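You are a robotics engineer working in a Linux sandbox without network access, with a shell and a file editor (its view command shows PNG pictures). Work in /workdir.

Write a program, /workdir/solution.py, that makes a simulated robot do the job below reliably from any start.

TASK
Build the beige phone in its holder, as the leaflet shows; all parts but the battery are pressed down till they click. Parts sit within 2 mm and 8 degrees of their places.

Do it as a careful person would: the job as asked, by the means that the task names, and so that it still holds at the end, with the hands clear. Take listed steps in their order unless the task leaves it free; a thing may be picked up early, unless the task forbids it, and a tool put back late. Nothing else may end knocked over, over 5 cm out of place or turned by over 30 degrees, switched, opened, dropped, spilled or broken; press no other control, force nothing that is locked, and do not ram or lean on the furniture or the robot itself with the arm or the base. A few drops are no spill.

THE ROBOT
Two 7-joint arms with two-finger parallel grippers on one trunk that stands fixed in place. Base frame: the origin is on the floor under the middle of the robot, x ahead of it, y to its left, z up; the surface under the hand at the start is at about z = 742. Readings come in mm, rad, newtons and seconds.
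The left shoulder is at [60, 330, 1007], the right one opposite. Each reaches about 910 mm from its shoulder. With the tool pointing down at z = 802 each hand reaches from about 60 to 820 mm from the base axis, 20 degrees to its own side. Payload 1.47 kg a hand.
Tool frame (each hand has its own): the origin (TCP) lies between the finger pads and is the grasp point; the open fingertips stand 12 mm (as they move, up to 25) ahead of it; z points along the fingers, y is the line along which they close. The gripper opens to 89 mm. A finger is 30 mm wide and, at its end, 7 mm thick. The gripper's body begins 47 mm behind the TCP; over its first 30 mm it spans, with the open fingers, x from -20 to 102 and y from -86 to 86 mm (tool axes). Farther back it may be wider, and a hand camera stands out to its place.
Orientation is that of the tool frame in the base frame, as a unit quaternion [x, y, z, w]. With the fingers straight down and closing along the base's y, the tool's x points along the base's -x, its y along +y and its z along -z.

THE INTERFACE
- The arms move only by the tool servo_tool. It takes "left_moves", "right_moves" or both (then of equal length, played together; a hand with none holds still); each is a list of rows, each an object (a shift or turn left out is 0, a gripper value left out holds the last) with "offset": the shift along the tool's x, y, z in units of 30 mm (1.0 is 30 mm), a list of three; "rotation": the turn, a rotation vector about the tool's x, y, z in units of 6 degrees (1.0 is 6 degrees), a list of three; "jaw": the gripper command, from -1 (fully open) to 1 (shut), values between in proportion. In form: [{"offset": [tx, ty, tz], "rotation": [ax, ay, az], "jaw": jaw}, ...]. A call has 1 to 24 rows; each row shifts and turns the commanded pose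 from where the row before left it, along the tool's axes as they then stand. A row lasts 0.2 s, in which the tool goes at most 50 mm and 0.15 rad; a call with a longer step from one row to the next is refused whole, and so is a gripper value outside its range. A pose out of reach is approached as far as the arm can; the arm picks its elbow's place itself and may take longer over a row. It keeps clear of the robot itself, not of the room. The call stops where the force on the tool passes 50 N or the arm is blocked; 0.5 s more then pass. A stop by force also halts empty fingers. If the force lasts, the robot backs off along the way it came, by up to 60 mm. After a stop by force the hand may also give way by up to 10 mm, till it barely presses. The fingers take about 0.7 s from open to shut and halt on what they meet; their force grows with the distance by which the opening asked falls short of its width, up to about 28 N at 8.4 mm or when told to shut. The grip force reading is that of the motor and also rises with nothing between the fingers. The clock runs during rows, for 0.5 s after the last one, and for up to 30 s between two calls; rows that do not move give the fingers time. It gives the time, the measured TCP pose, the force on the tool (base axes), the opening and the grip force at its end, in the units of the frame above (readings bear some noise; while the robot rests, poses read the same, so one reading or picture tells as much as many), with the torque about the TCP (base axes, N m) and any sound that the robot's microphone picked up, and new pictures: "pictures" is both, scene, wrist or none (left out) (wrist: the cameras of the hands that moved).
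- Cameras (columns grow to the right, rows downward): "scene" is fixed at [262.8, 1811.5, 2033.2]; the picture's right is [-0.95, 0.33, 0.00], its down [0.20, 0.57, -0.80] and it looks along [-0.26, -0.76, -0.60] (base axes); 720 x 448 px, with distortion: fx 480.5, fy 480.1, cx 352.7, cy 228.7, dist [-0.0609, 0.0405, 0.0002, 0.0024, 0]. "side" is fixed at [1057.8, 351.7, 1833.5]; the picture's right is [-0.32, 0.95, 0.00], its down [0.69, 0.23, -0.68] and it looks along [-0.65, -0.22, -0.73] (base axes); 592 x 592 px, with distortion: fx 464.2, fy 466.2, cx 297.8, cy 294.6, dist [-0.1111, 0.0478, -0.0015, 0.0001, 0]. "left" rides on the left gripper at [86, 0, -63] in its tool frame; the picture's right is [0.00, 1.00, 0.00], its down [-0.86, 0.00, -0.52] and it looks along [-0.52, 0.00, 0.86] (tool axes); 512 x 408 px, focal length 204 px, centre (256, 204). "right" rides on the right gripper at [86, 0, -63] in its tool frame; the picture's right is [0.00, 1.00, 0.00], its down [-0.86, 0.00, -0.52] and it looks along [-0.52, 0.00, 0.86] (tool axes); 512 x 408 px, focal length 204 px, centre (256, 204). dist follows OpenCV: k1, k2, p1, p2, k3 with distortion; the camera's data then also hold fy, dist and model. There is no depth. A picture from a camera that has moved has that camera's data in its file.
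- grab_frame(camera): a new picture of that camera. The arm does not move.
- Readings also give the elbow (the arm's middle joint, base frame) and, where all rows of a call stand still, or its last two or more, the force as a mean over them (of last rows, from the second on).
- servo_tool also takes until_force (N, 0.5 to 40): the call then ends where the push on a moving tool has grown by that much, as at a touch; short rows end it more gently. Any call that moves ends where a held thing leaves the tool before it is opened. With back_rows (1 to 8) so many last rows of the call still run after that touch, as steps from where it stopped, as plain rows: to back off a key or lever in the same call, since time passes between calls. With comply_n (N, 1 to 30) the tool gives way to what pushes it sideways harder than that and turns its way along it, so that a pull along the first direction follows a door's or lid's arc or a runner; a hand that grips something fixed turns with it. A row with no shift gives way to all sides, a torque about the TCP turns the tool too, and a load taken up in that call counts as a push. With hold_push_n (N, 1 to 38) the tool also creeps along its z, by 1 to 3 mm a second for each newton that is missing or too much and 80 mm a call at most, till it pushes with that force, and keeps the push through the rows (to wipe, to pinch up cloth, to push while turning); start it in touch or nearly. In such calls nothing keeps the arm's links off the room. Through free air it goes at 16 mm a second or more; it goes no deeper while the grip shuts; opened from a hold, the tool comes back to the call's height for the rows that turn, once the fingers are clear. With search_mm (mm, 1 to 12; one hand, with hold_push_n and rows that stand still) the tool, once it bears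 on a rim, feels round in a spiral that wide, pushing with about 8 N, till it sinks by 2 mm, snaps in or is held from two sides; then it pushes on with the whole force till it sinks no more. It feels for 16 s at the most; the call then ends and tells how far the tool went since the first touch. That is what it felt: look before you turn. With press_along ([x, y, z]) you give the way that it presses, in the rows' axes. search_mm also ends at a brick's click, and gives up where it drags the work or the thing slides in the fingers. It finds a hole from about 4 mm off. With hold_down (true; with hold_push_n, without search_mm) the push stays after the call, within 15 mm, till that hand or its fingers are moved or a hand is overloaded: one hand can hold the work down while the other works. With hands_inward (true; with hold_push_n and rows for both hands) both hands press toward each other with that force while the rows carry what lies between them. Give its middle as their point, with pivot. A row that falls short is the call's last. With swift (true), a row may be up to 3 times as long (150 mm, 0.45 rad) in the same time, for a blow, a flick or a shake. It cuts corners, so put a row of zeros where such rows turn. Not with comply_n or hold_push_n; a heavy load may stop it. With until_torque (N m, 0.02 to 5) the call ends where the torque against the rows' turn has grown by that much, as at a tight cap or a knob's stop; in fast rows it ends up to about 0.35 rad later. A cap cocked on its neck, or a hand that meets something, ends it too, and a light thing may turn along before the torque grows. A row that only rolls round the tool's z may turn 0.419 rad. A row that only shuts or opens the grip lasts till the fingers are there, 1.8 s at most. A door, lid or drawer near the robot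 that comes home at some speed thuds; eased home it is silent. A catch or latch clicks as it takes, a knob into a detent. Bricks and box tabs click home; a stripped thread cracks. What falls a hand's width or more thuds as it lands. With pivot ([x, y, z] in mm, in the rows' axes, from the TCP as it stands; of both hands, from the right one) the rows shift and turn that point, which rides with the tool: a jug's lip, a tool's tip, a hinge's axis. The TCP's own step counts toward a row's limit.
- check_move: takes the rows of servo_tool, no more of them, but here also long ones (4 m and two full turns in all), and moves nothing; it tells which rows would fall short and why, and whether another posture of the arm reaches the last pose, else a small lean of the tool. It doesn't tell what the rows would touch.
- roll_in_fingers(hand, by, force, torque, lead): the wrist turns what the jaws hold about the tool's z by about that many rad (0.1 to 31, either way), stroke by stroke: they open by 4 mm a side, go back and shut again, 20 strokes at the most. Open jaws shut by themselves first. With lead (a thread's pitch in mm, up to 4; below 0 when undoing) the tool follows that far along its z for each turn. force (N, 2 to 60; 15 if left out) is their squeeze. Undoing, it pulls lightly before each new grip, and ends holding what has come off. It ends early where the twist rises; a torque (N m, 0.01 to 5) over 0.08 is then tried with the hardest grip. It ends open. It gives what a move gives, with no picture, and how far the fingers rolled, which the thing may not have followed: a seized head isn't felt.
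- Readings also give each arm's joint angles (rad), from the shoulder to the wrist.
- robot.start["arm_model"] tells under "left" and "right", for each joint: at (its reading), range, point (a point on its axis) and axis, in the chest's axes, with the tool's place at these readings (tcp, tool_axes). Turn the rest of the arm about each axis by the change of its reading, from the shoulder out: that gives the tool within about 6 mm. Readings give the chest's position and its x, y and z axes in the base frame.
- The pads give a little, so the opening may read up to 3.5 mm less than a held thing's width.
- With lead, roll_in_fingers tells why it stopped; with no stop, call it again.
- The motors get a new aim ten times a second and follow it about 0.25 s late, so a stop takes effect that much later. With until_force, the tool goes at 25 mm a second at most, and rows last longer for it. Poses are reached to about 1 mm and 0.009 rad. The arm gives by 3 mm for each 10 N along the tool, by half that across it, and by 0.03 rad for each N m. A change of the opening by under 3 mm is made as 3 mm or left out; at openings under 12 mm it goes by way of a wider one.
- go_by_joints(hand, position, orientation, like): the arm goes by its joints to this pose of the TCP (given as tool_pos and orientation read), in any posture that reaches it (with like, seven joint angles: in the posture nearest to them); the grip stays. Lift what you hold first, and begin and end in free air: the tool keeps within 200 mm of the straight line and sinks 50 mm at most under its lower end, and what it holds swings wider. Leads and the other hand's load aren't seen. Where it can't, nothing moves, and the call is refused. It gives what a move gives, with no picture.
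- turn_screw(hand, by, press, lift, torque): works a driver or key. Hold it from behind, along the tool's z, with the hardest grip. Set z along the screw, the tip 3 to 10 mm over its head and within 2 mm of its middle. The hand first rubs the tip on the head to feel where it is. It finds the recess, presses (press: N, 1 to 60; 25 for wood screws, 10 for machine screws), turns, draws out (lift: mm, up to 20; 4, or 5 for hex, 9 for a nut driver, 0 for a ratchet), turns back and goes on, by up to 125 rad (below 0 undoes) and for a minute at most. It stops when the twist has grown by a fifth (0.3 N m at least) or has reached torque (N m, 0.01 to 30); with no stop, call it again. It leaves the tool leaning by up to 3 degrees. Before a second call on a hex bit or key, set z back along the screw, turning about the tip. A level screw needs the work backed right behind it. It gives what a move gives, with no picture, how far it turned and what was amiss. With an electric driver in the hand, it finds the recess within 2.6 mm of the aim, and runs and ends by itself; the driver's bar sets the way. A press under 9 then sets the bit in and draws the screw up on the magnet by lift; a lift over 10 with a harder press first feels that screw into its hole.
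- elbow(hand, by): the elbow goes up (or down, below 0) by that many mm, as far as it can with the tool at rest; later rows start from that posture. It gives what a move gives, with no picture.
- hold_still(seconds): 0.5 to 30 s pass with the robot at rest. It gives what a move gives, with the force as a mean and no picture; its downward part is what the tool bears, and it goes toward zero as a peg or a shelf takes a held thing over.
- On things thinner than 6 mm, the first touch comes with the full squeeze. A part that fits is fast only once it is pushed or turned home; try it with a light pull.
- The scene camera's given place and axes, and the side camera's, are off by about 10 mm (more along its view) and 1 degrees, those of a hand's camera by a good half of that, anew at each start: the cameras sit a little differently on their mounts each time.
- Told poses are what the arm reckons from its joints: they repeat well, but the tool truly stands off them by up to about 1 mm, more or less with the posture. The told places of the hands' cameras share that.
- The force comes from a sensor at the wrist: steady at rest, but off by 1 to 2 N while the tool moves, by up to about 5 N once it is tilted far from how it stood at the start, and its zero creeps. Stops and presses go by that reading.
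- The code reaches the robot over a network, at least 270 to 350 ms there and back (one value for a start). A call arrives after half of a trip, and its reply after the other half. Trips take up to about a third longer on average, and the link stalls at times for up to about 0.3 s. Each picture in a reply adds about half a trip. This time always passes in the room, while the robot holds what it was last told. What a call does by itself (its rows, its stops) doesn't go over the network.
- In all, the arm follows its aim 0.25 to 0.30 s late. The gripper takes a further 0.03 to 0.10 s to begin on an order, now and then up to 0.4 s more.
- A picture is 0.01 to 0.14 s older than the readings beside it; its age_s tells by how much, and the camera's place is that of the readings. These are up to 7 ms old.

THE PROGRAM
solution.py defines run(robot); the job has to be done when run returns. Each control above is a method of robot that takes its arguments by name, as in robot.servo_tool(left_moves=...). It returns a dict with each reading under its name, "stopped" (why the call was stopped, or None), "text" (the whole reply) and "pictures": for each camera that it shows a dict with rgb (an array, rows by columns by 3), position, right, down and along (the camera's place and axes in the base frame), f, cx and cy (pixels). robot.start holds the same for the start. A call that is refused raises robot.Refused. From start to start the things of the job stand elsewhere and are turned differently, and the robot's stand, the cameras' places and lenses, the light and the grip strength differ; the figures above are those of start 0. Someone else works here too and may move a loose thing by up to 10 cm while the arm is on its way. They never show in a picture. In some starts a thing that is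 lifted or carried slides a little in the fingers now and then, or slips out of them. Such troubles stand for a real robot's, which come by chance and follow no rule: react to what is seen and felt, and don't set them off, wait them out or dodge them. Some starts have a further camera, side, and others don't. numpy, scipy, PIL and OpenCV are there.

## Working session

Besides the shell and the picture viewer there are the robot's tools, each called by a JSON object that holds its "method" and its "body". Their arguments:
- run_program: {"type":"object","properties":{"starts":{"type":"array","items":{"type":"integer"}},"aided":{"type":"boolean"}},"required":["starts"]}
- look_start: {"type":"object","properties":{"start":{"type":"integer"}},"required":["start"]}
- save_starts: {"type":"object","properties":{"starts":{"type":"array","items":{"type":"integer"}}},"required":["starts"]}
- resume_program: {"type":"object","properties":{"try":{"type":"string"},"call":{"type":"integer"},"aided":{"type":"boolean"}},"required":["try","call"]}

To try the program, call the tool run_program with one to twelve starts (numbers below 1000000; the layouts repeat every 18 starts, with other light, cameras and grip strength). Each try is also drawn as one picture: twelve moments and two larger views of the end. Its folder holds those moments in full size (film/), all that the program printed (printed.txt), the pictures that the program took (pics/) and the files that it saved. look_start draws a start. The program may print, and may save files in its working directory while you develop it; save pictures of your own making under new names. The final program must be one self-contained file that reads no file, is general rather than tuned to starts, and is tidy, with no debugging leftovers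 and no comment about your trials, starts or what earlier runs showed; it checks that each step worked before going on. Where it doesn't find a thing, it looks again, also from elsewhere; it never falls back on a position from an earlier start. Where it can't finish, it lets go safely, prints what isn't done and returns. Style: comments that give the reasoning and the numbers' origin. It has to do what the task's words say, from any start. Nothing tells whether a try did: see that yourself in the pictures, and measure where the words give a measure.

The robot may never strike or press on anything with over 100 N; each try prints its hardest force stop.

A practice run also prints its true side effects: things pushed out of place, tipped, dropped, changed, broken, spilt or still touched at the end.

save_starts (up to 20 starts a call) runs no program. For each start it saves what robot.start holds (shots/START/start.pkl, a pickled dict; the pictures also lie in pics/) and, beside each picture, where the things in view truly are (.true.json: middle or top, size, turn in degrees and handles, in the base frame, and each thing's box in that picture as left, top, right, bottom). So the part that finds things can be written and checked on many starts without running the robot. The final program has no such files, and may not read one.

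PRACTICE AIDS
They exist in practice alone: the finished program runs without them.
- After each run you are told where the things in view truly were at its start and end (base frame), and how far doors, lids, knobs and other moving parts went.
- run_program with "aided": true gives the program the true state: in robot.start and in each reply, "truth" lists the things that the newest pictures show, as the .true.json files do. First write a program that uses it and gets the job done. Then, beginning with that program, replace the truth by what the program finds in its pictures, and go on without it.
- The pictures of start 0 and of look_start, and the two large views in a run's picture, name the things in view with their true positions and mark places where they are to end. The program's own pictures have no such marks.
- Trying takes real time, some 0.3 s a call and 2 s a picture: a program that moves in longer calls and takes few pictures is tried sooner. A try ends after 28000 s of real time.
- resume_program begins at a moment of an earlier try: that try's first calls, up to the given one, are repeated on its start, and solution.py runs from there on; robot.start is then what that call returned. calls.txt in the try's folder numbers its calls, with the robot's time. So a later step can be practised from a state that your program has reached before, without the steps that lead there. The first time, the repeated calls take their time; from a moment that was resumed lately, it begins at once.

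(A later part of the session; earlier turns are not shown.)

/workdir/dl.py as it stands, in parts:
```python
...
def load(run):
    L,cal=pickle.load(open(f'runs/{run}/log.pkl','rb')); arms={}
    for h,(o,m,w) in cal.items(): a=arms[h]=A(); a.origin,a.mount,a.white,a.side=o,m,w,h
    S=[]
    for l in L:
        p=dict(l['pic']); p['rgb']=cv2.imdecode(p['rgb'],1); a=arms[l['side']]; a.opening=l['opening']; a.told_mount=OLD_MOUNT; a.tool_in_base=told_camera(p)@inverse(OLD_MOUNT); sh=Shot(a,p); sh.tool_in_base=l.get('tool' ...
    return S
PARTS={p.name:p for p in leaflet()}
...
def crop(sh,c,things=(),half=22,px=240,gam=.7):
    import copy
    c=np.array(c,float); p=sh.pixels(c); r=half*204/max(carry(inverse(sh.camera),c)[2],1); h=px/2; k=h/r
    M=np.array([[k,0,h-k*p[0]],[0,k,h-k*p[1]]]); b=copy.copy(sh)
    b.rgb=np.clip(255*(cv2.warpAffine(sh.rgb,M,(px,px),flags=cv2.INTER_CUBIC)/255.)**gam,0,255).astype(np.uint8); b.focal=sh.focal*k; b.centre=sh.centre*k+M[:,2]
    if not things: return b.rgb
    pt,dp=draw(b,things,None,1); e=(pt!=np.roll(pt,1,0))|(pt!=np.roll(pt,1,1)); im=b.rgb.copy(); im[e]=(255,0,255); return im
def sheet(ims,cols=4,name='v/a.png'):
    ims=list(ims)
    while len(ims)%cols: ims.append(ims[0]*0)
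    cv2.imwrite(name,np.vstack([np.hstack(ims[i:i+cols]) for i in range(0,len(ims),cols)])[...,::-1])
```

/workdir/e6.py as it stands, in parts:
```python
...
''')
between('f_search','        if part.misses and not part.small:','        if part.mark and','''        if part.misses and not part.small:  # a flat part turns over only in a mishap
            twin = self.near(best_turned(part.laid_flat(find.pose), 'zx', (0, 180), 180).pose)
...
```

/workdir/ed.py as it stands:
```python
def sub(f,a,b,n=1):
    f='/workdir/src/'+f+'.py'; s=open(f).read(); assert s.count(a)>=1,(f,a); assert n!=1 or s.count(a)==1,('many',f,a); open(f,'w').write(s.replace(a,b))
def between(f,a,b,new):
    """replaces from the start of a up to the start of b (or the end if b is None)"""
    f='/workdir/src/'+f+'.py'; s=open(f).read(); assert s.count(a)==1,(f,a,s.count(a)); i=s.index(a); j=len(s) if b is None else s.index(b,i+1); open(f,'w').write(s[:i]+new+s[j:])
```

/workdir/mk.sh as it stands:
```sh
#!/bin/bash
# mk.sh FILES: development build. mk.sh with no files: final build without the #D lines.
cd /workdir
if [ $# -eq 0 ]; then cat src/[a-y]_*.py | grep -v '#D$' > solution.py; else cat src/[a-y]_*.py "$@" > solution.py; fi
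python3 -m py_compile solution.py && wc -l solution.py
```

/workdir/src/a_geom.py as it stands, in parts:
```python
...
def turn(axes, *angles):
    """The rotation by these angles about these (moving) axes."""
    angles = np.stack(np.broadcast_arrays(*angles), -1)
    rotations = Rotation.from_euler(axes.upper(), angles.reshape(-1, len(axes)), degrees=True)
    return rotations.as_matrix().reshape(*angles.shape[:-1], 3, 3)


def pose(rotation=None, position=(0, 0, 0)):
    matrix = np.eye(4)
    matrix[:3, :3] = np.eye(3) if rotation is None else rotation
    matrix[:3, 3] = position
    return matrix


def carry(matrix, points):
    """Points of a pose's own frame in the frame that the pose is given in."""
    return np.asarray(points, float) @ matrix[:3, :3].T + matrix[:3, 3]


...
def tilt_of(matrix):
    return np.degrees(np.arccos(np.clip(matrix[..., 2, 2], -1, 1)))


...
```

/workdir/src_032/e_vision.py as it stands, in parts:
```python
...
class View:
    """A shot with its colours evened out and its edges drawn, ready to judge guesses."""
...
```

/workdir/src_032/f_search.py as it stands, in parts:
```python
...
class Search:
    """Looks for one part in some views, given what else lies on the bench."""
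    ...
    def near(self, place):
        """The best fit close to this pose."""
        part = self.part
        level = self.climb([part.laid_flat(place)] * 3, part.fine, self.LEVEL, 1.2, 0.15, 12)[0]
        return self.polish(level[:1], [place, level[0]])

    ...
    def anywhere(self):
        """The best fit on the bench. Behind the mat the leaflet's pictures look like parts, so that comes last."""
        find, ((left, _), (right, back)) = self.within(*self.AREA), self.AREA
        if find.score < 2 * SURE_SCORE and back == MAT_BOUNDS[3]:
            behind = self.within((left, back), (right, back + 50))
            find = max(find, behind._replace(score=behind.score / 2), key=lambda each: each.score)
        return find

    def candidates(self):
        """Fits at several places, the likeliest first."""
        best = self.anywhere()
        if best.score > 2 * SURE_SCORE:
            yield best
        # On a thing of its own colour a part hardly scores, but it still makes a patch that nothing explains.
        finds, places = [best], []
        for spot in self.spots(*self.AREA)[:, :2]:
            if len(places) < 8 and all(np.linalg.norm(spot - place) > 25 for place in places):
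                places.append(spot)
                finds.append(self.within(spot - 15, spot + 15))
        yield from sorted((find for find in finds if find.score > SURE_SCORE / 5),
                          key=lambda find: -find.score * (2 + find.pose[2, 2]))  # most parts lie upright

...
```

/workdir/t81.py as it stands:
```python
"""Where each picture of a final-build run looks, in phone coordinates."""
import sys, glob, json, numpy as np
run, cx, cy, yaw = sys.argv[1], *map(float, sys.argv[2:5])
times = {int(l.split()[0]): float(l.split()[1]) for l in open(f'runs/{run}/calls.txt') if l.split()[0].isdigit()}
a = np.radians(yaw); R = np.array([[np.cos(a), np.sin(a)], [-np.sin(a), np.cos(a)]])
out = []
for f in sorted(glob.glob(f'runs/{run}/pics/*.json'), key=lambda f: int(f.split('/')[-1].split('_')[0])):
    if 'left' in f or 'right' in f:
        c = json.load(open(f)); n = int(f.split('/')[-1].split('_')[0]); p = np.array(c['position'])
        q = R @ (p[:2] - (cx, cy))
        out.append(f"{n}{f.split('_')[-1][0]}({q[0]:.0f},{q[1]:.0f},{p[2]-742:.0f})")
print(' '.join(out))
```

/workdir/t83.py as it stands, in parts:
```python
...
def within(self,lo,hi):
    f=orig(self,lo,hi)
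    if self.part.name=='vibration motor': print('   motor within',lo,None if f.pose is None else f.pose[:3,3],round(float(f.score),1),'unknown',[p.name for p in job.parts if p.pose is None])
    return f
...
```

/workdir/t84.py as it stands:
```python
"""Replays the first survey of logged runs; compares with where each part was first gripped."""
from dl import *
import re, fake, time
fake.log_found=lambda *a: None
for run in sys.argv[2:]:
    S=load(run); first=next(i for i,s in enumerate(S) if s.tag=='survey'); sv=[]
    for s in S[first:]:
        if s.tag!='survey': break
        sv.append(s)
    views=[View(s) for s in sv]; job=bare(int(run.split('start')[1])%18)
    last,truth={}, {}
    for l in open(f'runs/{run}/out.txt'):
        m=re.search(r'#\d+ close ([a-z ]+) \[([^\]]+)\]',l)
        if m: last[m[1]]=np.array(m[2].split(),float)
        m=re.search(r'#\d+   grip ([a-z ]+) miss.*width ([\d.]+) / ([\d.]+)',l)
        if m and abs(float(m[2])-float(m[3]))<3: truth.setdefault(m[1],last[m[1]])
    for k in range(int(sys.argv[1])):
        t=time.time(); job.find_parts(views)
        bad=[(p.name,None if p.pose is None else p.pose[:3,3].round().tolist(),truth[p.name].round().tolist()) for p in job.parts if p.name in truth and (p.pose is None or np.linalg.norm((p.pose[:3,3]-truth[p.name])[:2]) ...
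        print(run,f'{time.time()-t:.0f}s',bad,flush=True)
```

```bash
cd /workdir && export OMP_NUM_THREADS=1 OPENBLAS_NUM_THREADS=1 && python3 t81.py 033_start133 633 89 -135 | cut -c1-1500; grep -h "front camera" runs/022_start25/out.txt runs/024_start43/out.txt runs/021_start7/out.txt | grep -v STATE | grep "survey\|missed\|sought" | cut -c1-150; cat > t86.py <<'EOF'
from dl import *
for run in ('027_start115','022_start25','024_start43'):
    S=load(run)
    first=next(i for i,s in enumerate(S) if s.tag=='survey'); sv=[]
    for s in S[first:]:
        if s.tag!='survey': after=s; break
        sv.append(s)
    views=[View(s) for s in sv]
    part=PARTS['front camera']
    things=[(PARTS[n].prisms,P) for n,P in after.poses.items() if P is not None and n!=part.name]
    se=Search(part,views,things)
    true=pose(turn('z',12),(38.5,39.5,8))
    f=se.near(true); print(run,'true',f.pose[:3,3],round(tilt_of(f.pose)),round(f.score,2))
    def show(tag,fs): print(tag,[(f.pose[:2,3].round().tolist(),round(float(f.score),2)) for f in fs])
    show('any',[se.anywhere() for k in range(4)])
    show('plate',[se.within((-50,-100),(50,100)) for k in range(4)])
    show('strip',[se.within((25,-100),(50,100)) for k in range(4)])
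    show('left',[se.within((-50,-100),(-25,100)) for k in range(2)])
EOF
python3 t86.py
```

```text
0l(113,-384,398) 0r(374,-106,387) 7l(47,33,136) 10l(29,-5,165) 13l(-66,23,135) 16l(27,61,136) 19l(-17,-28,165) 21l(-63,-12,136) 34r(50,-29,134) 37r(-31,17,166) 39r(-55,-41,135) 42r(-40,58,135) 45r(-34,0,166) 47r(58,11,135) 57r(71,33,134) 59r(73,118,132) 63r(74,174,133) 66r(201,172,134) 68r(203,118,133) 70r(202,32,132) 73r(202,-52,133) 79l(-209,-144,116) 83l(-211,-61,116) 87l(-210,24,117) 90l(-208,112,116) 94l(-187,126,118) 96l(-70,166,146) 98l(-71,110,146) 101l(-70,26,147) 104l(-71,-60,116) 108l(-70,-144,117) 111l(70,-144,116) 113l(71,-59,118) 117l(200,-143,115) 122r(40,57,123) 126r(43,38,104) 137r(41,57,122) 140r(42,39,102) 144r(85,113,143) 146r(85,183,142) 152l(-38,125,127) 154l(-38,46,127) 156l(-38,-24,128) 159l(82,25,126) 165r(40,51,122) 167r(9,-48,192) 185r(1,-47,100) 189r(7,-97,84) 205r(107,137,125) 208r(34,49,104) 226r(1,36,102) 229r(32,84,100) 248l(50,100,88) 250l(99,40,87) 269l(-11,70,89) 272l(10,83,75) 291l(162,-17,92) 296l(128,-33,64) 314l(20,70,102) 316l(-22,70,76) 336l(-137,33,92) 339l(-148,-3,65) 355l(-20,46,89) 358l(-46,44,76) 377l(-48,-198,92) 381l(-11,-188,66) 395l(-28,61,105) 397l(10,76,77) 415l(13,-133,92) 419l(-27,-136,65) 438l(28,-61,100) 440l(-10,-74,75) 457l(107,-125,84) 461l(143,-115,70) 481l(-10,-65,103) 483l(-51,-77,75) 502l(81,-43,90) 505l(82,6,63) 520l(-32,-61,87) 523l(-8,-52,74) 539l(-98,101,99) 542l(-116,4,146) 559l(-3,0,116) 561l(44,6,89) 563l(256,20,111) 566l(231,67,64) 583l(3,-13,138) 585l(-5,36,93) 602l(-104,-129,114) 605l(-59,-111,66) 620l(-
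   186 #89 survey front camera [-37.5  15.5  12.2] -88 t90 score 1.0 err [-79.8 -23.9   1.5] yaw -11 true tilt 0 (old) 
   425 #191 sought front camera [-37.3  43.2  14.5] -70 t118 score 1.5 err [-79.2   3.5   2.5] yaw 7 true tilt 0 
   448 #198 sought front camera [-37.6 -27.1  12.3] -88 t90 score 0.9 err [-79.8 -66.6   1.6] yaw -11 true tilt 0 
   458 #203 sought front camera [-35.4 -71.2  12.2] 2 t90 score 0.9 err [ -74.8 -113.3    1.5] yaw -11 true tilt 0 
   555 #258 survey front camera [-37.4  16.9  12.2] -89 t90 score 0.8 err [-79.7 -22.4   1.5] yaw -12 true tilt 0 (old) 
   555 #258 sought front camera [-37.4  15.9  12.2] -92 t90 score 0.8 err [-79.7 -23.3   1.5] yaw -15 true tilt 0 (old) 
   594 #264 sought front camera [-37.3 -56.   11.9] -88 t90 score 0.8 err [-79.6 -95.4   1.2] yaw -11 true tilt 0 (old) 
   605 #269 sought front camera [-18.9  87.4  11.7] -123 t90 score 0.7 err [-60.8  49.5   1. ] yaw 44 true tilt 0 (old) 
   680 #299 sought front camera [-155.1 -207.6    4.4] 7 t146 score 1.6 err [-193.1 -246.8   -8.6] yaw -6 true tilt 0 
   704 #306 sought front camera [-47.7 -44.7  13.3] 96 t80 score 2.2 err [-84.5 -84.    3.1] yaw -7 true tilt 0 
   713 #311 sought front camera [-43.  -67.5  13.8] 0 t180 score 0.6 err [ -82.5 -106.8    0.3] yaw -13 true tilt 0 
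   777 #343 sought front camera [-37.  -35.   14.6] -73 t120 score 1.5 err [-78.9 -74.4   2.5] yaw 4 true tilt 0 
   844 #376 sought front camera [-36.4 -19.   14.6] -75 t120 score 1.5 err [-78.3 -58.3   2.5] yaw 2 true tilt 0 
   858 #381 sought front camera [20.6 82.1 26.9] -1 t101 score 1.1 err [-18.9  40.1  15.6] yaw -14 true tilt 0 
   870 #386 sought front camera [ 118.4 -128.5    5.7] -18 t75 score 0.7 err [  78.9 -170.5   -4.3] yaw -31 true tilt 0 
   882 #391 sought front camera [ 31.  -68.1  12.6] 68 t90 score 0.3 err [  -5.9 -108.4    1.9] yaw -35 true tilt 0 
   972 #443 survey front camera [-37.3  15.9  11.7] -87 t90 score 0.9 err [-79.5 -23.5   1. ] yaw -10 true tilt 0 (old) 
   972 #443 sought front camera [-41.9 -71.   11.7] 133 t90 score 0.9 err [ -79.3 -108.4    1. ] yaw 30 true tilt 0 (old) 
  1017 #450 sought front camera [-37.4  15.9  12.3] -88 t90 score 0.9 err [-79.7 -23.5   1.6] yaw -11 true tilt 0 (old) 
  1025 #454 sought front camera [47.3 62.9 12.1] -90 t90 score 0.4 err [ 5.  23.6  1.4] yaw -13 true tilt 0 (old) 
  1095 #482 sought front camera [-172.  -174.2    7.8] 5 t152 score 3.3 err [-211.5 -212.2   -5.3] yaw -8 true tilt 0 
  1119 #489 sought front camera [-154.8 -207.9    4.6] 25 t142 score 2.1 err [-192.6 -247.4   -8.3] yaw 12 true tilt 0 
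  1134 #496 sought front camera [-47.7 -40.2  13.6] 96 t80 score 2.2 err [-84.5 -79.5   3.4] yaw -7 true tilt 0 
  1194 #527 sought front camera [-37.1  -9.8  14.6] -86 t117 score 1.5 err [-79.  -48.9   2.7] yaw -9 true tilt 0 
  1206 #531 sought front camera [-35.7 -77.   11.7] 176 t90 score 1.0 err [ -74.9 -113.5    1. ] yaw -17 true tilt 0 
  1218 #537 sought front camera [ 42.2 -65.6   8.2] 90 t0 score 0.3 err [   2.7 -104.9    0.3] yaw -13 true tilt 0 
  1231 #543 sought front camera [21.8 82.5 29. ] -86 t90 score 0.5 err [-20.4  43.   18.3] yaw -9 true tilt 0 
  1328 #596 survey front camera [-36.1 -63.1  11.8] -39 t90 score 0.9 err [ -77.3 -104.6    1.1] yaw 38 true tilt 0 (old) 
  1328 #596 sought front camera [-156.3 -207.7    4.2] -17 t180 score 0.7 err [-195.8 -247.    -9.3] yaw -30 true tilt 0 (old) 
  1374 #603 sought front camera [-37.7  26.7  12. ] -87 t90 score 0.9 err [-79.9 -12.7   1.3] yaw -10 true tilt 0 (old) 
  1389 #609 sought front camera [-36.1 -63.1  11.7] -41 t90 score 0.9 err [ -77.4 -104.5    1. ] yaw 36 true tilt 0 (old) 
  1400 #614 sought front camera [-37.    5.6  11.8] -93 t90 score 0.8 err [-79.2 -33.6   1.1] yaw -16 true tilt 0 (old) 
  1459 #639 sought front camera [-154.9 -207.6    4.6] 24 t138 score 2.1 err [-192.5 -247.3   -8.1] yaw 10 true tilt 0 
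  1481 #645 sought front camera [-47.7 -47.3  13.6] 96 t79 score 2.4 err [-84.5 -86.6   3.4] yaw -7 true tilt 0 
  1546 #676 sought front camera [-37.3 -13.3  14.8] -69 t119 score 1.4 err [-79.2 -52.9   2.8] yaw 8 true tilt 0 
  1558 #680 sought front camera [-19.8  82.   27.6] 0 t101 score 1.1 err [-59.3  40.   16.4] yaw -13 true tilt 0 
  1571 #685 sought front camera [-35.  -78.4  11.7] 178 t90 score 1.3 err [ -74.4 -115.     1. ] yaw -15 true tilt 0 
  1583 #690 sought front camera [-32.   39.9  15.5] 88 t0 score 0.4 err [-71.5   0.6   7.6] yaw -15 true tilt 0 
  1591 #694 sought front camera [-36.8 -57.9  11.9] -89 t90 score 0.8 err [-79.  -97.3   1.2] yaw -12 true tilt 0 
  1685 #750 survey front camera [-36.1 -63.2  11.7] -45 t90 score 0.8 err [ -77.5 -104.5    1. ] yaw 32 true tilt 0 (old) 
  1685 #750 sought front camera [-42.  -70.8  11.7] 133 t90 score 0.9 err [ -79.4 -108.2    1. ] yaw 30 true tilt 0 (old) 
  1788 #780 sought front camera [-155.4 -207.7    4.4] -164 t142 score 1.6 err [-193.2 -247.2   -8.5] yaw 3 true tilt 0 
  1808 #786 sought front camera [-47.4 -48.6  13. ] 95 t80 score 2.3 err [-84.1 -87.9   2.8] yaw -8 true tilt 0 
  1872 #817 sought front camera [-37.5 -15.6  14.4] -83 t117 score 1.5 err [-79.4 -54.8   2.4] yaw -6 true tilt 0 
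  1884 #821 sought front camera [20.4 81.9 28.2] 1 t102 score 1.0 err [-19.1  39.8  16.9] yaw -13 true tilt 0 
  1896 #826 sought front camera [-36.8 -60.1  11.8] -85 t90 score 0.9 err [-79.  -99.7   1.1] yaw -8 true tilt 0 
  1908 #831 sought front camera [ 43.7 -68.1  12.2] -91 t90 score 0.3 err [   1.5 -107.4    1.5] yaw -14 true tilt 0 
  2000 #884 survey front camera [-36.8  15.7  11.7] -87 t90 score 0.9 err [-79.  -23.8   1. ] yaw -10 true tilt 0 (old) 
  2000 #884 sought front camera [-36.9  15.7  11.9] -87 t90 score 0.9 err [-79.1 -23.8   1.2] yaw -10 true tilt 0 (old) 
  2039 #891 sought front camera [-156.3 -206.9    4.4] 67 t180 score 0.3 err [-195.8 -246.3   -9.1] yaw -37 true tilt 0 (old) 
  2053 #897 sought front camera [41.9 56.7 12.1] 76 t90 score 0.4 err [ 5.1 16.7  1.4] yaw -27 true tilt 0 (old) 
  2120 #923 sought front camera [-154.6 -208.5    4.2] -166 t139 score 1.6 err [-192.3 -247.8   -8.6] yaw 1 true tilt 0 
  2141 #929 sought front camera [ 42.9 -51.   14.2] 89 t168 score 1.3 err [  2.9 -90.    0.8] yaw -14 true tilt 0 
  2163 #940 sought front camera [-47.5 -37.5  13. ] 96 t80 score 2.2 err [-84.2 -76.8   2.8] yaw -7 true tilt 0 
  2175 #945 sought front camera [40.9 40.6 12.5] 90 t101 score 1.8 err [4.1 1.3 1.3] yaw -13 true tilt 0 
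   192 #92 missed front camera [-23.9  82.8   7.7] 15 t0 score 0.6 err [-62.8  42.6  -1.7] yaw 2 true tilt 0 (old) 
   507 #237 survey front camera [38.9 40.4  8.1] 10 t0 score 1.2 err [ 0.1  0.1 -1.3] yaw -3 true tilt 0 (old) 
   507 #237 sought front camera [38.9 40.4  8.3] 10 t0 score 1.2 err [ 0.1  0.1 -1.1] yaw -3 true tilt 0 (old) 
027_start115 true [38.6 39.8  7.7] 0 0.96
any [([-24.0, 83.0], 0.63), ([39.0, 40.0], 0.96), ([-271.0, 72.0], 0.74), ([-24.0, 83.0], 0.63)]
plate [([-23.0, 84.0], 0.65), ([-23.0, 84.0], 0.65), ([-23.0, 84.0], 0.65), ([-24.0, 83.0], 0.63)]
strip [([39.0, 40.0], 0.96), ([39.0, 40.0], 0.96), ([39.0, 40.0], 0.96), ([39.0, 40.0], 0.96)]
left [([-23.0, 84.0], 0.65), ([-23.0, 84.0], 0.65)]
022_start25 true [38.7 40.1  8. ] 0 1.32
any [([39.0, 40.0], 1.32), ([39.0, 40.0], 1.32), ([39.0, 40.0], 1.31), ([39.0, 40.0], 1.31)]
plate [([39.0, 40.0], 1.32), ([39.0, 40.0], 1.32), ([39.0, 40.0], 1.32), ([39.0, 40.0], 1.32)]
strip [([39.0, 40.0], 1.31), ([39.0, 40.0], 1.32), ([39.0, 40.0], 1.32), ([39.0, 40.0], 1.31)]
left [([-25.0, 88.0], 0.6), ([-36.0, -66.0], 0.63)]
024_start43 true [38.5 40.2  7.8] 0 1.22
any [([-24.0, 83.0], 0.65), ([-22.0, 84.0], 0.6), ([-24.0, 83.0], 0.57), ([-24.0, 83.0], 0.57)]
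plate [([-24.0, 83.0], 0.62), ([-25.0, 83.0], 0.55), ([-39.0, -64.0], 0.55), ([-24.0, 83.0], 0.65)]
strip [([39.0, 40.0], 1.22), ([38.0, 40.0], 1.22), ([38.0, 40.0], 1.21), ([39.0, 40.0], 1.22)]
left [([-24.0, 83.0], 0.57), ([-24.0, 83.0], 0.57)]
```

```bash
cd /workdir && export OMP_NUM_THREADS=1 OPENBLAS_NUM_THREADS=1 && python3 - <<'EOF'
from ed import *
sub('f_search', '''        # On a thing of its own colour a part hardly scores, but it still makes a patch that nothing explains.
        finds, places = [best], []
''', '''        # The holder's plate beside the frame is searched by itself, since what lies there shows only faintly.
        finds, places = [best] + [self.within((x, -100), (x + 25, 100)) for x in (-50, 25) if self.part.small], []
        # On a thing of its own colour a part hardly scores, but it still makes a patch that nothing explains.
''')
EOF
./mk.sh dev.py; (timeout 570 python3 t84.py 2 027_start115 024_start43 022_start25 032_start123 027_start114 > v/after.txt 2>&1; cut -c1-220 v/after.txt)
```

```text
2231 solution.py
027_start115 53s []
027_start115 52s []
024_start43 46s []
024_start43 47s []
022_start25 55s []
022_start25 43s []
032_start123 30s [('back shell', [-195.0, 78.0, -0.0], [-194.0, 66.0, -0.0])]
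032_start123 31s []
027_start114 63s []
027_start114 62s []
```

```bash
cd /workdir && ./mk.sh dev.py
```

```text
2231 solution.py
```

{"method": "run_program", "body": {"starts": [144,145,149,150,151,156,159,164]}}

```text
start 144: the program ran to its end; ended at 1400 s after 676 calls; force stops 0; side effects: none; picture: runs/035_start144/film.png
truly, at the start (base frame, mm): new battery middle [667.0, -7.0, 752.0], turned -135.0 degrees; new main board middle [420.0, -141.0, 744.0], turned -147.0 degrees; port board middle [379.0, -113.0, 744.0], turned -146.0 degrees; earpiece middle [425.0, 46.0, 745.0], turned -134.0 degrees; main camera middle [497.0, -86.0, 746.0], turned 157.0 degrees; wide camera middle [374.0, 46.0, 745.0], turned 168.0 degrees; headphone socket middle [357.0, -11.0, 752.0], turned -135.0 degrees; speaker box middle [390.0, 128.0, 745.0], turned -124.0 degrees; flex cable middle [530.0, 88.0, 745.0], turned -138.0 degrees; upper cover middle [545.0, 277.0, 745.0], turned -28.0 degrees; lower cover middle [298.0, -83.0, 747.0], turned -74.0 degrees; back shell middle [674.0, 104.0, 751.0], turned 45.0 degrees; camera window middle [432.0, 108.0, 749.0], turned -135.0 degrees
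truly, at the end (base frame, mm): new battery middle [519.0, -9.0, 768.0], turned -135.0 degrees; new main board middle [552.0, -56.0, 768.0], turned -135.0 degrees; flex cable middle [516.0, -12.0, 770.0], turned -135.0 degrees; upper cover middle [557.0, -61.0, 770.0], turned -137.0 degrees; lower cover middle [482.0, 27.0, 770.0], turned -135.0 degrees; back shell middle [527.0, -18.0, 775.0], turned -135.0 degrees; camera window middle [581.0, -40.0, 776.0], turned -135.0 degrees; charger board middle [689.0, 315.0, 757.0], turned -135.0 degrees
left: [] 1400

start 145: the program ran to its end; ended at 1425 s after 714 calls; force stops 0; side effects: none; picture: runs/035_start145/film.png
truly, at the start (base frame, mm): new battery middle [804.0, 142.0, 752.0], turned -146.0 degrees; new main board middle [528.0, -36.0, 749.0], turned -104.0 degrees; port board middle [710.0, -48.0, 744.0], turned -150.0 degrees; earpiece middle [619.0, 67.0, 745.0], turned -134.0 degrees; front camera middle [621.0, 360.0, 745.0], turned 121.0 degrees; main camera middle [417.0, 58.0, 746.0], turned -2.0 degrees; wide camera middle [467.0, 148.0, 745.0], turned 106.0 degrees; headphone socket middle [498.0, 131.0, 752.0], turned -135.0 degrees; speaker box middle [524.0, 80.0, 745.0], turned -128.0 degrees; flex cable middle [897.0, 262.0, 745.0], turned 36.0 degrees; upper cover middle [713.0, 426.0, 745.0], turned 112.0 degrees; lower cover middle [548.0, 165.0, 743.0], turned -142.0 degrees; back shell middle [774.0, 320.0, 751.0], turned -31.0 degrees; camera window middle [574.0, 263.0, 751.0], turned -138.0 degrees; leaflet middle [878.0, -104.0, 873.0], turned -138.0 degrees
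truly, at the end (base frame, mm): new battery middle [660.0, 132.0, 768.0], turned -135.0 degrees; new main board middle [694.0, 85.0, 768.0], turned -135.0 degrees; flex cable middle [657.0, 129.0, 770.0], turned 46.0 degrees; upper cover middle [699.0, 80.0, 770.0], turned -135.0 degrees; lower cover middle [624.0, 168.0, 770.0], turned -134.0 degrees; back shell middle [668.0, 124.0, 775.0], turned -135.0 degrees; camera window middle [723.0, 101.0, 776.0], turned -135.0 degrees
left: [] 1425

start 149: the program ran to its end; ended at 1503 s after 750 calls; force stops 0; side effects: none; picture: runs/035_start149/film.png
truly, at the start (base frame, mm): new battery middle [803.0, 62.0, 752.0], turned -135.0 degrees; new main board middle [518.0, -119.0, 744.0], turned -110.0 degrees; port board middle [640.0, -81.0, 751.0], turned -135.0 degrees; earpiece middle [560.0, 8.0, 746.0], turned -150.0 degrees; main camera middle [719.0, -83.0, 746.0], turned -48.0 degrees; headphone socket middle [498.0, 60.0, 752.0], turned -135.0 degrees; vibration motor middle [373.0, 9.0, 744.0], turned -123.0 degrees; speaker box middle [528.0, 181.0, 745.0], turned -130.0 degrees; flex cable middle [700.0, 146.0, 747.0], turned 53.0 degrees; upper cover middle [721.0, 357.0, 745.0], turned -27.0 degrees; lower cover middle [705.0, 264.0, 743.0], turned 9.0 degrees; back shell middle [829.0, 182.0, 751.0], turned -143.0 degrees; camera window middle [643.0, 234.0, 751.0], turned -142.0 degrees
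truly, at the end (base frame, mm): new battery middle [660.0, 61.0, 768.0], turned -135.0 degrees; new main board middle [694.0, 14.0, 768.0], turned -135.0 degrees; port board middle [622.0, 97.0, 768.0], turned -135.0 degrees; main camera middle [730.0, 24.0, 769.0], turned -45.0 degrees; speaker box middle [608.0, 80.0, 768.0], turned -136.0 degrees; flex cable middle [657.0, 58.0, 770.0], turned 44.0 degrees; upper cover middle [699.0, 10.0, 770.0], turned -135.0 degrees; lower cover middle [624.0, 98.0, 770.0], turned -135.0 degrees; back shell middle [668.0, 53.0, 775.0], turned -135.0 degrees; camera window middle [723.0, 30.0, 776.0], turned -135.0 degrees
left: [] 1503

start 150: the program ran to its end; ended at 1431 s after 700 calls; force stops 0; side effects: none; picture: runs/035_start150/film.png
truly, at the start (base frame, mm): new battery middle [695.0, 37.0, 752.0], turned -135.0 degrees; new main board middle [514.0, -197.0, 744.0], turned -140.0 degrees; port board middle [449.0, -89.0, 744.0], turned -163.0 degrees; earpiece middle [412.0, -45.0, 745.0], turned -151.0 degrees; main camera middle [695.0, -94.0, 744.0], turned -135.0 degrees; wide camera middle [400.0, 66.0, 745.0], turned -25.0 degrees; headphone socket middle [392.0, 25.0, 752.0], turned -135.0 degrees; speaker box middle [450.0, 102.0, 749.0], turned -127.0 degrees; flex cable middle [628.0, 133.0, 745.0], turned -139.0 degrees; upper cover middle [638.0, 304.0, 745.0], turned 168.0 degrees; lower cover middle [527.0, 195.0, 747.0], turned -135.0 degrees; back shell middle [730.0, 136.0, 751.0], turned 53.0 degrees; camera window middle [471.0, 146.0, 751.0], turned -140.0 degrees; charger board middle [725.0, 350.0, 757.0], turned -135.0 degrees
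truly, at the end (base frame, mm): new battery middle [554.0, 26.0, 768.0], turned -135.0 degrees; new main board middle [588.0, -21.0, 768.0], turned -135.0 degrees; flex cable middle [551.0, 23.0, 770.0], turned -135.0 degrees; upper cover middle [592.0, -26.0, 770.0], turned -135.0 degrees; lower cover middle [518.0, 62.0, 770.0], turned -135.0 degrees; back shell middle [562.0, 18.0, 775.0], turned -135.0 degrees; camera window middle [617.0, -5.0, 776.0], turned -135.0 degrees
left: [] 1430

start 151: the program ran to its end; ended at 1450 s after 701 calls; force stops 0; side effects: none; picture: runs/035_start151/film.png
truly, at the start (base frame, mm): new battery middle [767.0, 96.0, 752.0], turned -130.0 degrees; new main board middle [673.0, -87.0, 744.0], turned -113.0 degrees; port board middle [728.0, -39.0, 743.0], turned -115.0 degrees; earpiece middle [506.0, -5.0, 745.0], turned -132.0 degrees; main camera middle [519.0, 255.0, 746.0], turned -28.0 degrees; headphone socket middle [463.0, 95.0, 752.0], turned -135.0 degrees; speaker box middle [534.0, 181.0, 745.0], turned -137.0 degrees; flex cable middle [476.0, -95.0, 745.0], turned 49.0 degrees; upper cover middle [615.0, 356.0, 745.0], turned -48.0 degrees; lower cover middle [599.0, 256.0, 747.0], turned 55.0 degrees; back shell middle [870.0, 175.0, 751.0], turned 40.0 degrees; camera window middle [492.0, 166.0, 747.0], turned -148.0 degrees
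truly, at the end (base frame, mm): new battery middle [624.0, 97.0, 768.0], turned -135.0 degrees; new main board middle [658.0, 49.0, 768.0], turned -134.0 degrees; upper cover middle [663.0, 45.0, 770.0], turned -135.0 degrees; lower cover middle [588.0, 133.0, 770.0], turned -135.0 degrees; back shell middle [633.0, 88.0, 775.0], turned -135.0 degrees; camera window middle [687.0, 66.0, 776.0], turned -137.0 degrees
left: [] 1450

start 156: the program ran to its end; ended at 1479 s after 732 calls; force stops 0; side effects: none; picture: runs/035_start156/film.png
truly, at the start (base frame, mm): new battery middle [666.0, 119.0, 752.0], turned -96.0 degrees; new main board middle [599.0, -204.0, 749.0], turned -97.0 degrees; port board middle [636.0, -70.0, 744.0], turned -80.0 degrees; earpiece middle [586.0, -135.0, 745.0], turned -83.0 degrees; front camera middle [454.0, 42.0, 745.0], turned -90.0 degrees; main camera middle [417.0, 107.0, 749.0], turned 75.0 degrees; wide camera middle [489.0, -71.0, 745.0], turned -68.0 degrees; headphone socket middle [460.0, -105.0, 752.0], turned -90.0 degrees; vibration motor middle [393.0, -76.0, 744.0], turned -155.0 degrees; speaker box middle [418.0, -3.0, 745.0], turned -102.0 degrees; flex cable middle [522.0, 119.0, 747.0], turned -118.0 degrees; upper cover middle [401.0, 269.0, 745.0], turned -121.0 degrees; lower cover middle [419.0, 140.0, 747.0], turned -68.0 degrees; back shell middle [601.0, 215.0, 751.0], turned -90.0 degrees; camera window middle [429.0, 41.0, 751.0], turned -102.0 degrees; charger board middle [465.0, 360.0, 757.0], turned -90.0 degrees
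truly, at the end (base frame, mm): new battery middle [574.0, 10.0, 768.0], turned -90.0 degrees; back shell middle [585.0, 10.0, 775.0], turned -90.0 degrees; camera window middle [639.0, 32.0, 776.0], turned -90.0 degrees; dust stopper middle [460.0, 460.0, 750.0], turned -90.0 degrees; charger board middle [465.0, 360.0, 757.0], turned -90.0 degrees; contact frame middle [555.0, 360.0, 748.0], turned -90.0 degrees; case sleeve middle [655.0, 350.0, 785.0], turned -90.0 degrees
left: [] 1479

start 159: the program ran to its end; ended at 1446 s after 708 calls; force stops 0; side effects: none; picture: runs/035_start159/film.png
truly, at the start (base frame, mm): new battery middle [803.0, 67.0, 752.0], turned -135.0 degrees; new main board middle [548.0, -116.0, 744.0], turned -129.0 degrees; port board middle [716.0, -93.0, 744.0], turned -115.0 degrees; earpiece middle [533.0, -20.0, 745.0], turned -139.0 degrees; main camera middle [631.0, -25.0, 746.0], turned 136.0 degrees; wide camera middle [553.0, 61.0, 745.0], turned 88.0 degrees; headphone socket middle [498.0, 60.0, 752.0], turned -135.0 degrees; vibration motor middle [388.0, 65.0, 744.0], turned -158.0 degrees; speaker box middle [481.0, 106.0, 745.0], turned -140.0 degrees; flex cable middle [715.0, 127.0, 745.0], turned 55.0 degrees; upper cover middle [465.0, 6.0, 746.0], turned -43.0 degrees; lower cover middle [644.0, 289.0, 743.0], turned -73.0 degrees; back shell middle [851.0, 144.0, 751.0], turned 48.0 degrees; camera window middle [620.0, 205.0, 747.0], turned -115.0 degrees
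truly, at the end (base frame, mm): new battery middle [660.0, 61.0, 768.0], turned -135.0 degrees; new main board middle [694.0, 14.0, 768.0], turned -135.0 degrees; port board middle [622.0, 97.0, 768.0], turned -136.0 degrees; main camera middle [730.0, 24.0, 769.0], turned 44.0 degrees; speaker box middle [608.0, 80.0, 768.0], turned -135.0 degrees; flex cable middle [657.0, 58.0, 770.0], turned 46.0 degrees; upper cover middle [699.0, 10.0, 770.0], turned -136.0 degrees; lower cover middle [624.0, 98.0, 770.0], turned -134.0 degrees; back shell middle [668.0, 53.0, 775.0], turned -135.0 degrees; camera window middle [723.0, 30.0, 776.0], turned -135.0 degrees
left: [] 1446

start 164: the program ran to its end; ended at 1408 s after 713 calls; force stops 0; side effects: none; picture: runs/035_start164/film.png
truly, at the start (base frame, mm): new battery middle [772.0, -35.0, 752.0], turned -136.0 degrees; new main board middle [460.0, -151.0, 751.0], turned -156.0 degrees; port board middle [645.0, -195.0, 744.0], turned -143.0 degrees; earpiece middle [576.0, -186.0, 745.0], turned -163.0 degrees; main camera middle [372.0, -78.0, 746.0], turned 55.0 degrees; wide camera middle [448.0, -214.0, 745.0], turned -15.0 degrees; headphone socket middle [463.0, -46.0, 752.0], turned -135.0 degrees; speaker box middle [486.0, 74.0, 745.0], turned -135.0 degrees; flex cable middle [663.0, 36.0, 745.0], turned -138.0 degrees; upper cover middle [675.0, 255.0, 745.0], turned -71.0 degrees; lower cover middle [854.0, 54.0, 743.0], turned 58.0 degrees; back shell middle [772.0, 105.0, 751.0], turned -47.0 degrees; camera window middle [561.0, 83.0, 748.0], turned -169.0 degrees
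truly, at the end (base frame, mm): new battery middle [625.0, -45.0, 768.0], turned -135.0 degrees; flex cable middle [622.0, -48.0, 770.0], turned -136.0 degrees; upper cover middle [663.0, -96.0, 770.0], turned -135.0 degrees; lower cover middle [588.0, -8.0, 770.0], turned -135.0 degrees; back shell middle [633.0, -53.0, 775.0], turned -135.0 degrees; camera window middle [687.0, -75.0, 776.0], turned -135.0 degrees
left: [] 1408
```

```bash
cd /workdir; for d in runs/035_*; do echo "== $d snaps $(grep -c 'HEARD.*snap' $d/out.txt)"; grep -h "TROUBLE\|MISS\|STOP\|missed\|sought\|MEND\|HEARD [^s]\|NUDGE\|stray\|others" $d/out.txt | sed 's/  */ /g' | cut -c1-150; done
```

```text
== runs/035_start144 snaps 14
 1315 #633 TROUBLE the fingers did not close on the camera window as they should
== runs/035_start145 snaps 14
 178 #83 missed flex cable
 998 #495 others [inf, inf, inf, inf, 5.8, inf, inf, inf, inf, inf, inf, inf, 13.3, inf]
 1009 #499 others [inf, inf, inf, inf, 6.4, inf, inf, inf, inf, inf, inf, inf, 15.1, inf]
== runs/035_start149 snaps 14
 392 #172 TROUBLE the fingers did not close on the front camera as they should
 402 #178 others [4.3, 4.2, 1.4, 0.2, 1.4, 1.4, 4.3, 2.4, inf, 0.6, 1.1, 0.3, 1.4, 0.6]
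== runs/035_start150 snaps 14
 90 #32 MISS right [-0.3 -2.8 -1.1] 0.48 [ 76.7 40.7 -36.8 100.6 -1.4 37.8 74.9] -74.0 129.81 [110.4 25. -0. ]
 586 #279 others [20.9, 15.9, 6.2, 4.0, 6.5, 6.0, inf, inf, inf, inf, 1.7, 1.4, inf, inf]
== runs/035_start151 snaps 14
== runs/035_start156 snaps 14
== runs/035_start159 snaps 14
== runs/035_start164 snaps 14
 949 #488 others [inf, inf, inf, inf, inf, inf]
 966 #494 others [inf, inf, inf, inf, inf, inf]
 1303 #663 STOP stopped in row 3 (right hand): the held thing left the tool; the commanded pose is now the measured one
 1303 #663 TROUBLE the camera window slipped out of the fingers
 1329 #674 STOP stopped in row 1 (right hand): the held thing left the tool; the commanded pose is now the measured one
 1332 #676 TROUBLE the fingers did not close on the camera window as they should
```

```bash
cd /workdir && export OMP_NUM_THREADS=1 OPENBLAS_NUM_THREADS=1 && cat > t87.py <<'EOF'
from dl import *
rows={n:[] for n in ('main camera','wide camera','front camera')}
for run in ('035_start144','035_start149','035_start159','035_start164'):
    S=load(run)
    for n in rows:
        ss=[s for s in S if s.tag==n]
        for s in (ss[1],ss[-1]):
            rows[n].append(crop(s,carry(s.poses[n],PARTS[n].middle),half=13,px=200))
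sheet([im for n in rows for im in rows[n]],8)
EOF
python3 t87.py
```

```text
(no output)
```

View /workdir/v/a.png

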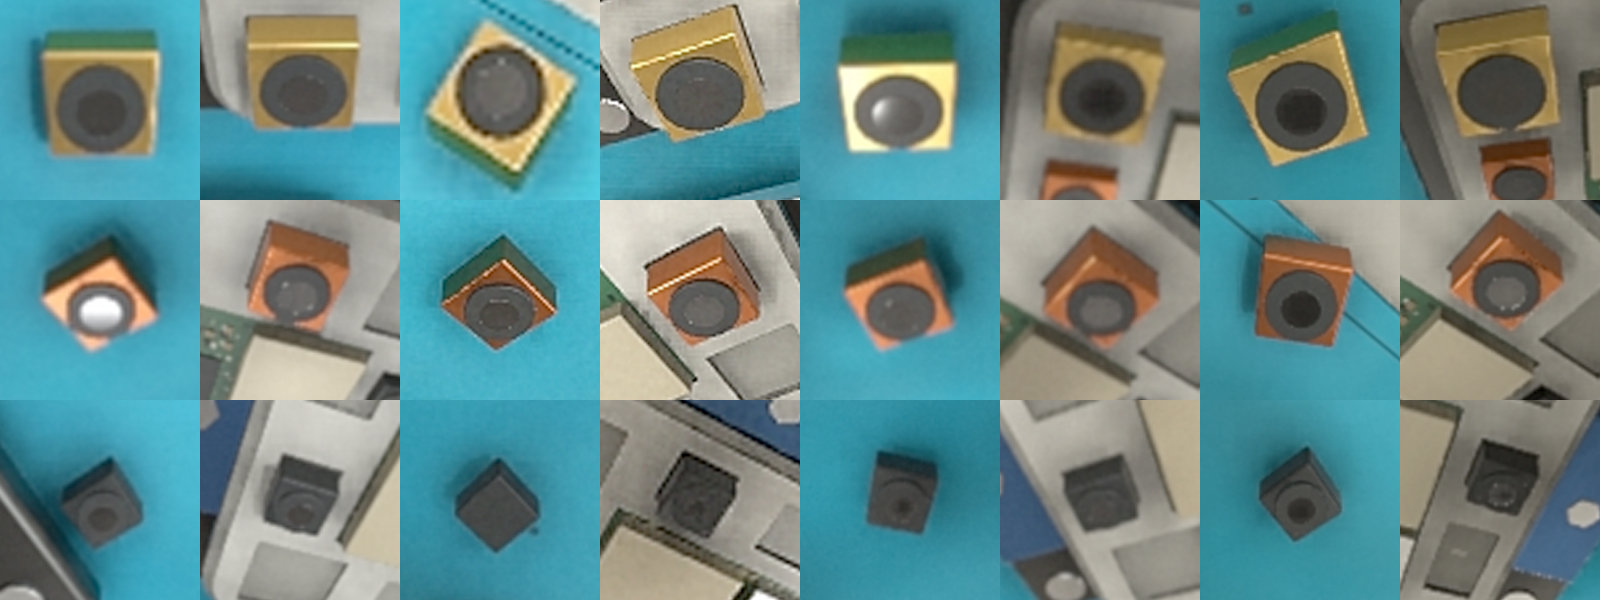

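```bash
cd /workdir && for r in 035_start144 035_start164 032_start124 032_start125 032_start127 032_start128 032_start138; do echo "== $r"; grep -h "camera window" runs/$r/out.txt | grep -v "STATE\|down\|FITTED\|survey" | sed 's/  */ /g; s/\[ /[/g; s/ \]/]/g' | cut -c1-150 | head -14; done
```

```text
== 035_start144
 1260 #607 close camera window [-22.9 -155.3 6.4] 0 t43 score 5.1 exp 5.1 other 5.2 mark 
 1260 #607 MOVE camera window left cost 4.84 w 38 pick [-180. 43. -1.] put [180. 0. -0.] tw 100 78 tip [-7.5 0. -1.2] goal [10. -185. 1.2] 0
 1274 #612 grip camera window miss [0.3 0.3 -0.2] width 37.6 / 38
 1298 #625 close camera window [9.4 -184.8 0.3] 0 t0 score 6.0 exp 6.0 other 5.9 mark 
 1298 #625 MOVE camera window left cost 0.95 w 19 pick [90. -3. -0.] put [90. -3. -0.] tw -10 -9 tip [-0. -7.6 0.2] goal [-23. 54.9 34.] 0
 1311 #631 grip camera window miss [0.1 0. -0.6] width 13.2 / 19
 1315 #633 TROUBLE the fingers did not close on the camera window as they should
 1327 #639 close camera window [7.3 -184. 0.3] 0 t0 score 6.5 exp 6.5 other 6.5 mark [6.48, 5.02]
 1327 #639 MOVE camera window left cost 2.03 w 38 pick [180. 3. -0.] put [180. 3. -0.] tw 80 81 tip [-7.6 0. 0.2] goal [-23. 54.9 34.] 0
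 1342 #647 grip camera window miss [0.4 -0.4 0.1] width 37.6 / 38
 1371 #662 close camera window [-23.4 55. 33.2] 0 t4 score 5.0 exp 5.0 other 5.0 mark [5.0, 3.83]
 1371 #662 press camera window left cost 0.02 [15. 0. -0.] [-0. 0. 24.5] 
== 035_start164
 1252 #636 close camera window [-44.7 -146.7 4.9] 146 t24 score 4.5 exp 4.5 other 4.5 mark 
 1252 #636 MOVE camera window left cost 4.81 w 38 pick [146. -24. -5.] put [180. 0. -0.] tw 30 77 tip [-10.5 0. -0.7] goal [10. -185. 0.7] 0
 1262 #642 grip camera window miss [-0.1 0. -0.] width 37.6 / 38
 1284 #655 close camera window [9.3 -185.5 0.3] -180 t0 score 5.4 exp 5.4 other 5.4 mark 
 1284 #655 MOVE camera window right cost 0.95 w 19 pick [90. -3. -0.] put [90. -3. -0.] tw -87 -67 tip [0. 7.6 0.2] goal [-23. 54.9 34.] 0
 1302 #662 grip camera window miss [-0.4 0.3 -0.2] width 18.9 / 19
 1303 #663 TROUBLE the camera window slipped out of the fingers
 1316 #669 close camera window [5.9 -186. 0.3] -179 t0 score 6.0 exp 6.0 other 6.0 mark [6.0, 4.58]
 1316 #669 MOVE camera window right cost 1.95 w 19 pick [91. -3. -0.] put [90. -3. -0.] tw -86 -67 tip [0. 7.6 0.2] goal [-23. 54.9 34.] 0
 1329 #674 grip camera window miss [0.3 -0.2 -0.4] width 14.5 / 19
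 1332 #676 TROUBLE the fingers did not close on the camera window as they should
 1344 #682 close camera window [0.4 -185.6 0.3] -177 t0 score 6.1 exp 6.1 other 6.0 mark [6.05, 4.6]
 1344 #682 MOVE camera window right cost 3.0 w 38 pick [-177. -0. -0.] put [180. 0. -0.] tw 5 23 tip [-0. -0. -0.2] goal [-23. 54.9 34.] 0
 1355 #687 grip camera window miss [0.1 -0.3 -0.] width 37.6 / 38
== 032_start124
 1211 #608 close camera window [-21.4 -147.6 5.9] 17 t27 score 4.4 exp 4.4 other 4.4 mark 
 1211 #608 MOVE camera window left cost 5.8 w 38 pick [17. -26. 8.] put [0. 0. -0.] tw -73 -100 tip [-10.5 0. -0.2] goal [10. -185. 0.2] 0
 1221 #612 grip camera window miss [-0.2 0.1 -0.1] width 37.6 / 38
 1246 #626 close camera window [10.4 -185.6 0.3] -180 t0 score 5.4 exp 5.4 other 5.4 mark 
 1246 #626 MOVE camera window right cost 0.95 w 19 pick [90. -3. -0.] put [90. -3. -0.] tw -87 -65 tip [0. 7.6 0.2] goal [-23. 54.9 34.] 0
 1263 #632 grip camera window miss [0.3 -0.2 -0.4] width 18.8 / 19
 1264 #633 TROUBLE the camera window slipped out of the fingers
 1277 #639 close camera window [5.4 -185.7 0.3] -179 t0 score 6.1 exp 6.1 other 6.1 mark [6.08, 4.61]
 1277 #639 MOVE camera window right cost 1.95 w 19 pick [91. -3. -0.] put [90. -3. -0.] tw -86 -65 tip [0. 7.6 0.2] goal [-23. 54.9 34.] 0
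 1294 #647 grip camera window miss [0.3 0.3 -0.5] width 18.8 / 19
 1321 #661 close camera window [-22.7 55.4 33.7] -178 t5 score 4.8 exp 4.8 other 4.8 mark [4.83, 3.46]
 1321 #661 press camera window right cost 0.03 [-105. 0. -0.] [0. 0. 24.5] 
== 032_start125
 1342 #648 close camera window [-21.9 -156.3 5.7] 0 t39 score 4.5 exp 4.5 other 4.5 mark 
 1342 #648 MOVE camera window left cost 4.8 w 38 pick [180. 39. 0.] put [180. 0. -0.] tw 84 65 tip [-7.5 0. -1.2] goal [10. -185. 1.2] 0
 1358 #653 grip camera window miss [0.2 0.2 0.3] width 37.6 / 38
 1380 #665 close camera window [10. -184.8 0.3] 0 t0 score 5.7 exp 5.7 other 5.7 mark 
 1380 #665 MOVE camera window left cost 1.0 w 19 pick [90. 0. -0.] put [90. 0. -0.] tw -24 -18 tip [0. -0. -0.2] goal [-23. 54.9 34.] 0
 1390 #669 grip camera window miss [0.2 -0.4 -0.1] width 18.9 / 19
 1417 #681 close camera window [-23. 55.4 33.7] 1 t6 score 5.4 exp 5.4 other 5.5 mark 
 1417 #681 press camera window left cost 0.02 [180. 0. -0.] [0. 0. 24.5] 
== 032_start127
 1341 #646 close camera window [-32.1 -164.9 7.3] 177 t0 score 5.0 exp 5.0 other 5.1 mark 
 1341 #646 MOVE camera window left cost 0.35 w 19 pick [87. 6. -0.] put [90. 6. -0.] tw -43 -27 tip [-0. -0.2 -0.2] goal [-23. 54.9 34.] 0
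 1353 #652 grip camera window miss [-0.3 1. -0.3] width 18.9 / 19
 1374 #663 close camera window [-23. 54.4 33.3] 180 t4 score 5.0 exp 5.0 other 5.0 mark 
 1374 #663 press camera window left cost 0.22 [30. 0. -0.] [-0. -0. 24.5] 
== 032_start128
 1286 #637 close camera window [-45. -146.8 5.1] 146 t26 score 4.7 exp 4.7 other 4.7 mark 
 1286 #637 MOVE camera window left cost 4.72 w 38 pick [146. -26. -4.] put [180. 0. -0.] tw 30 77 tip [-10.5 0. -1.2] goal [10. -185. 1.2] 0
 1297 #643 grip camera window miss [-0.5 -0.5 0.6] width 37.5 / 38
 1320 #656 close camera window [9.4 -185.5 0.3] -180 t0 score 5.4 exp 5.4 other 5.4 mark 
 1320 #656 MOVE camera window right cost 0.95 w 19 pick [90. -3. -0.] put [90. -3. -0.] tw -87 -67 tip [0. 7.6 0.2] goal [-23. 54.9 34.] 0
 1338 #662 grip camera window miss [-0.2 0.1 -0.3] width 14.0 / 19
 1341 #664 TROUBLE the fingers did not close on the camera window as they should
 1353 #670 close camera window [3.7 -185.3 0.2] 178 t0 score 5.5 exp 5.5 other 5.5 mark [5.46, 4.31]
 1353 #670 MOVE camera window right cost 2.0 w 38 pick [178. 0. -0.] put [180. 0. -0.] tw 1 23 tip [-0. -0. -0.2] goal [-23. 54.9 34.] 0
 1366 #676 grip camera window miss [-0.2 -0.2 0.5] width 37.5 / 38
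 1389 #689 close camera window [-22.5 55.9 32.3] 180 t0 score 5.3 exp 5.3 other 5.5 mark [5.33, 4.48]
 1389 #689 press camera window right cost 0.01 [-105. 0. -0.] [0. 0. 24.5] 
== 032_start138
 1279 #651 close camera window [-32. -155.3 7.3] 168 t0 score 5.0 exp 5.0 other 5.1 mark 
 1279 #651 MOVE camera window left cost 0.0 w 38 pick [-12. 0. -0.] put [-0. 0. -0.] tw -64 -63 tip [0. 0. -1.7] goal [-23. 54.9 34.] 0
 1294 #658 grip camera window miss [0.3 -0.4 0.] width 37.6 / 38
 1315 #669 close camera window [-23.3 55. 33.7] 180 t6 score 5.8 exp 5.8 other 5.8 mark 
 1315 #669 press camera window left cost 0.04 [90. 0. -0.] [0. 0. 24.5] 
```

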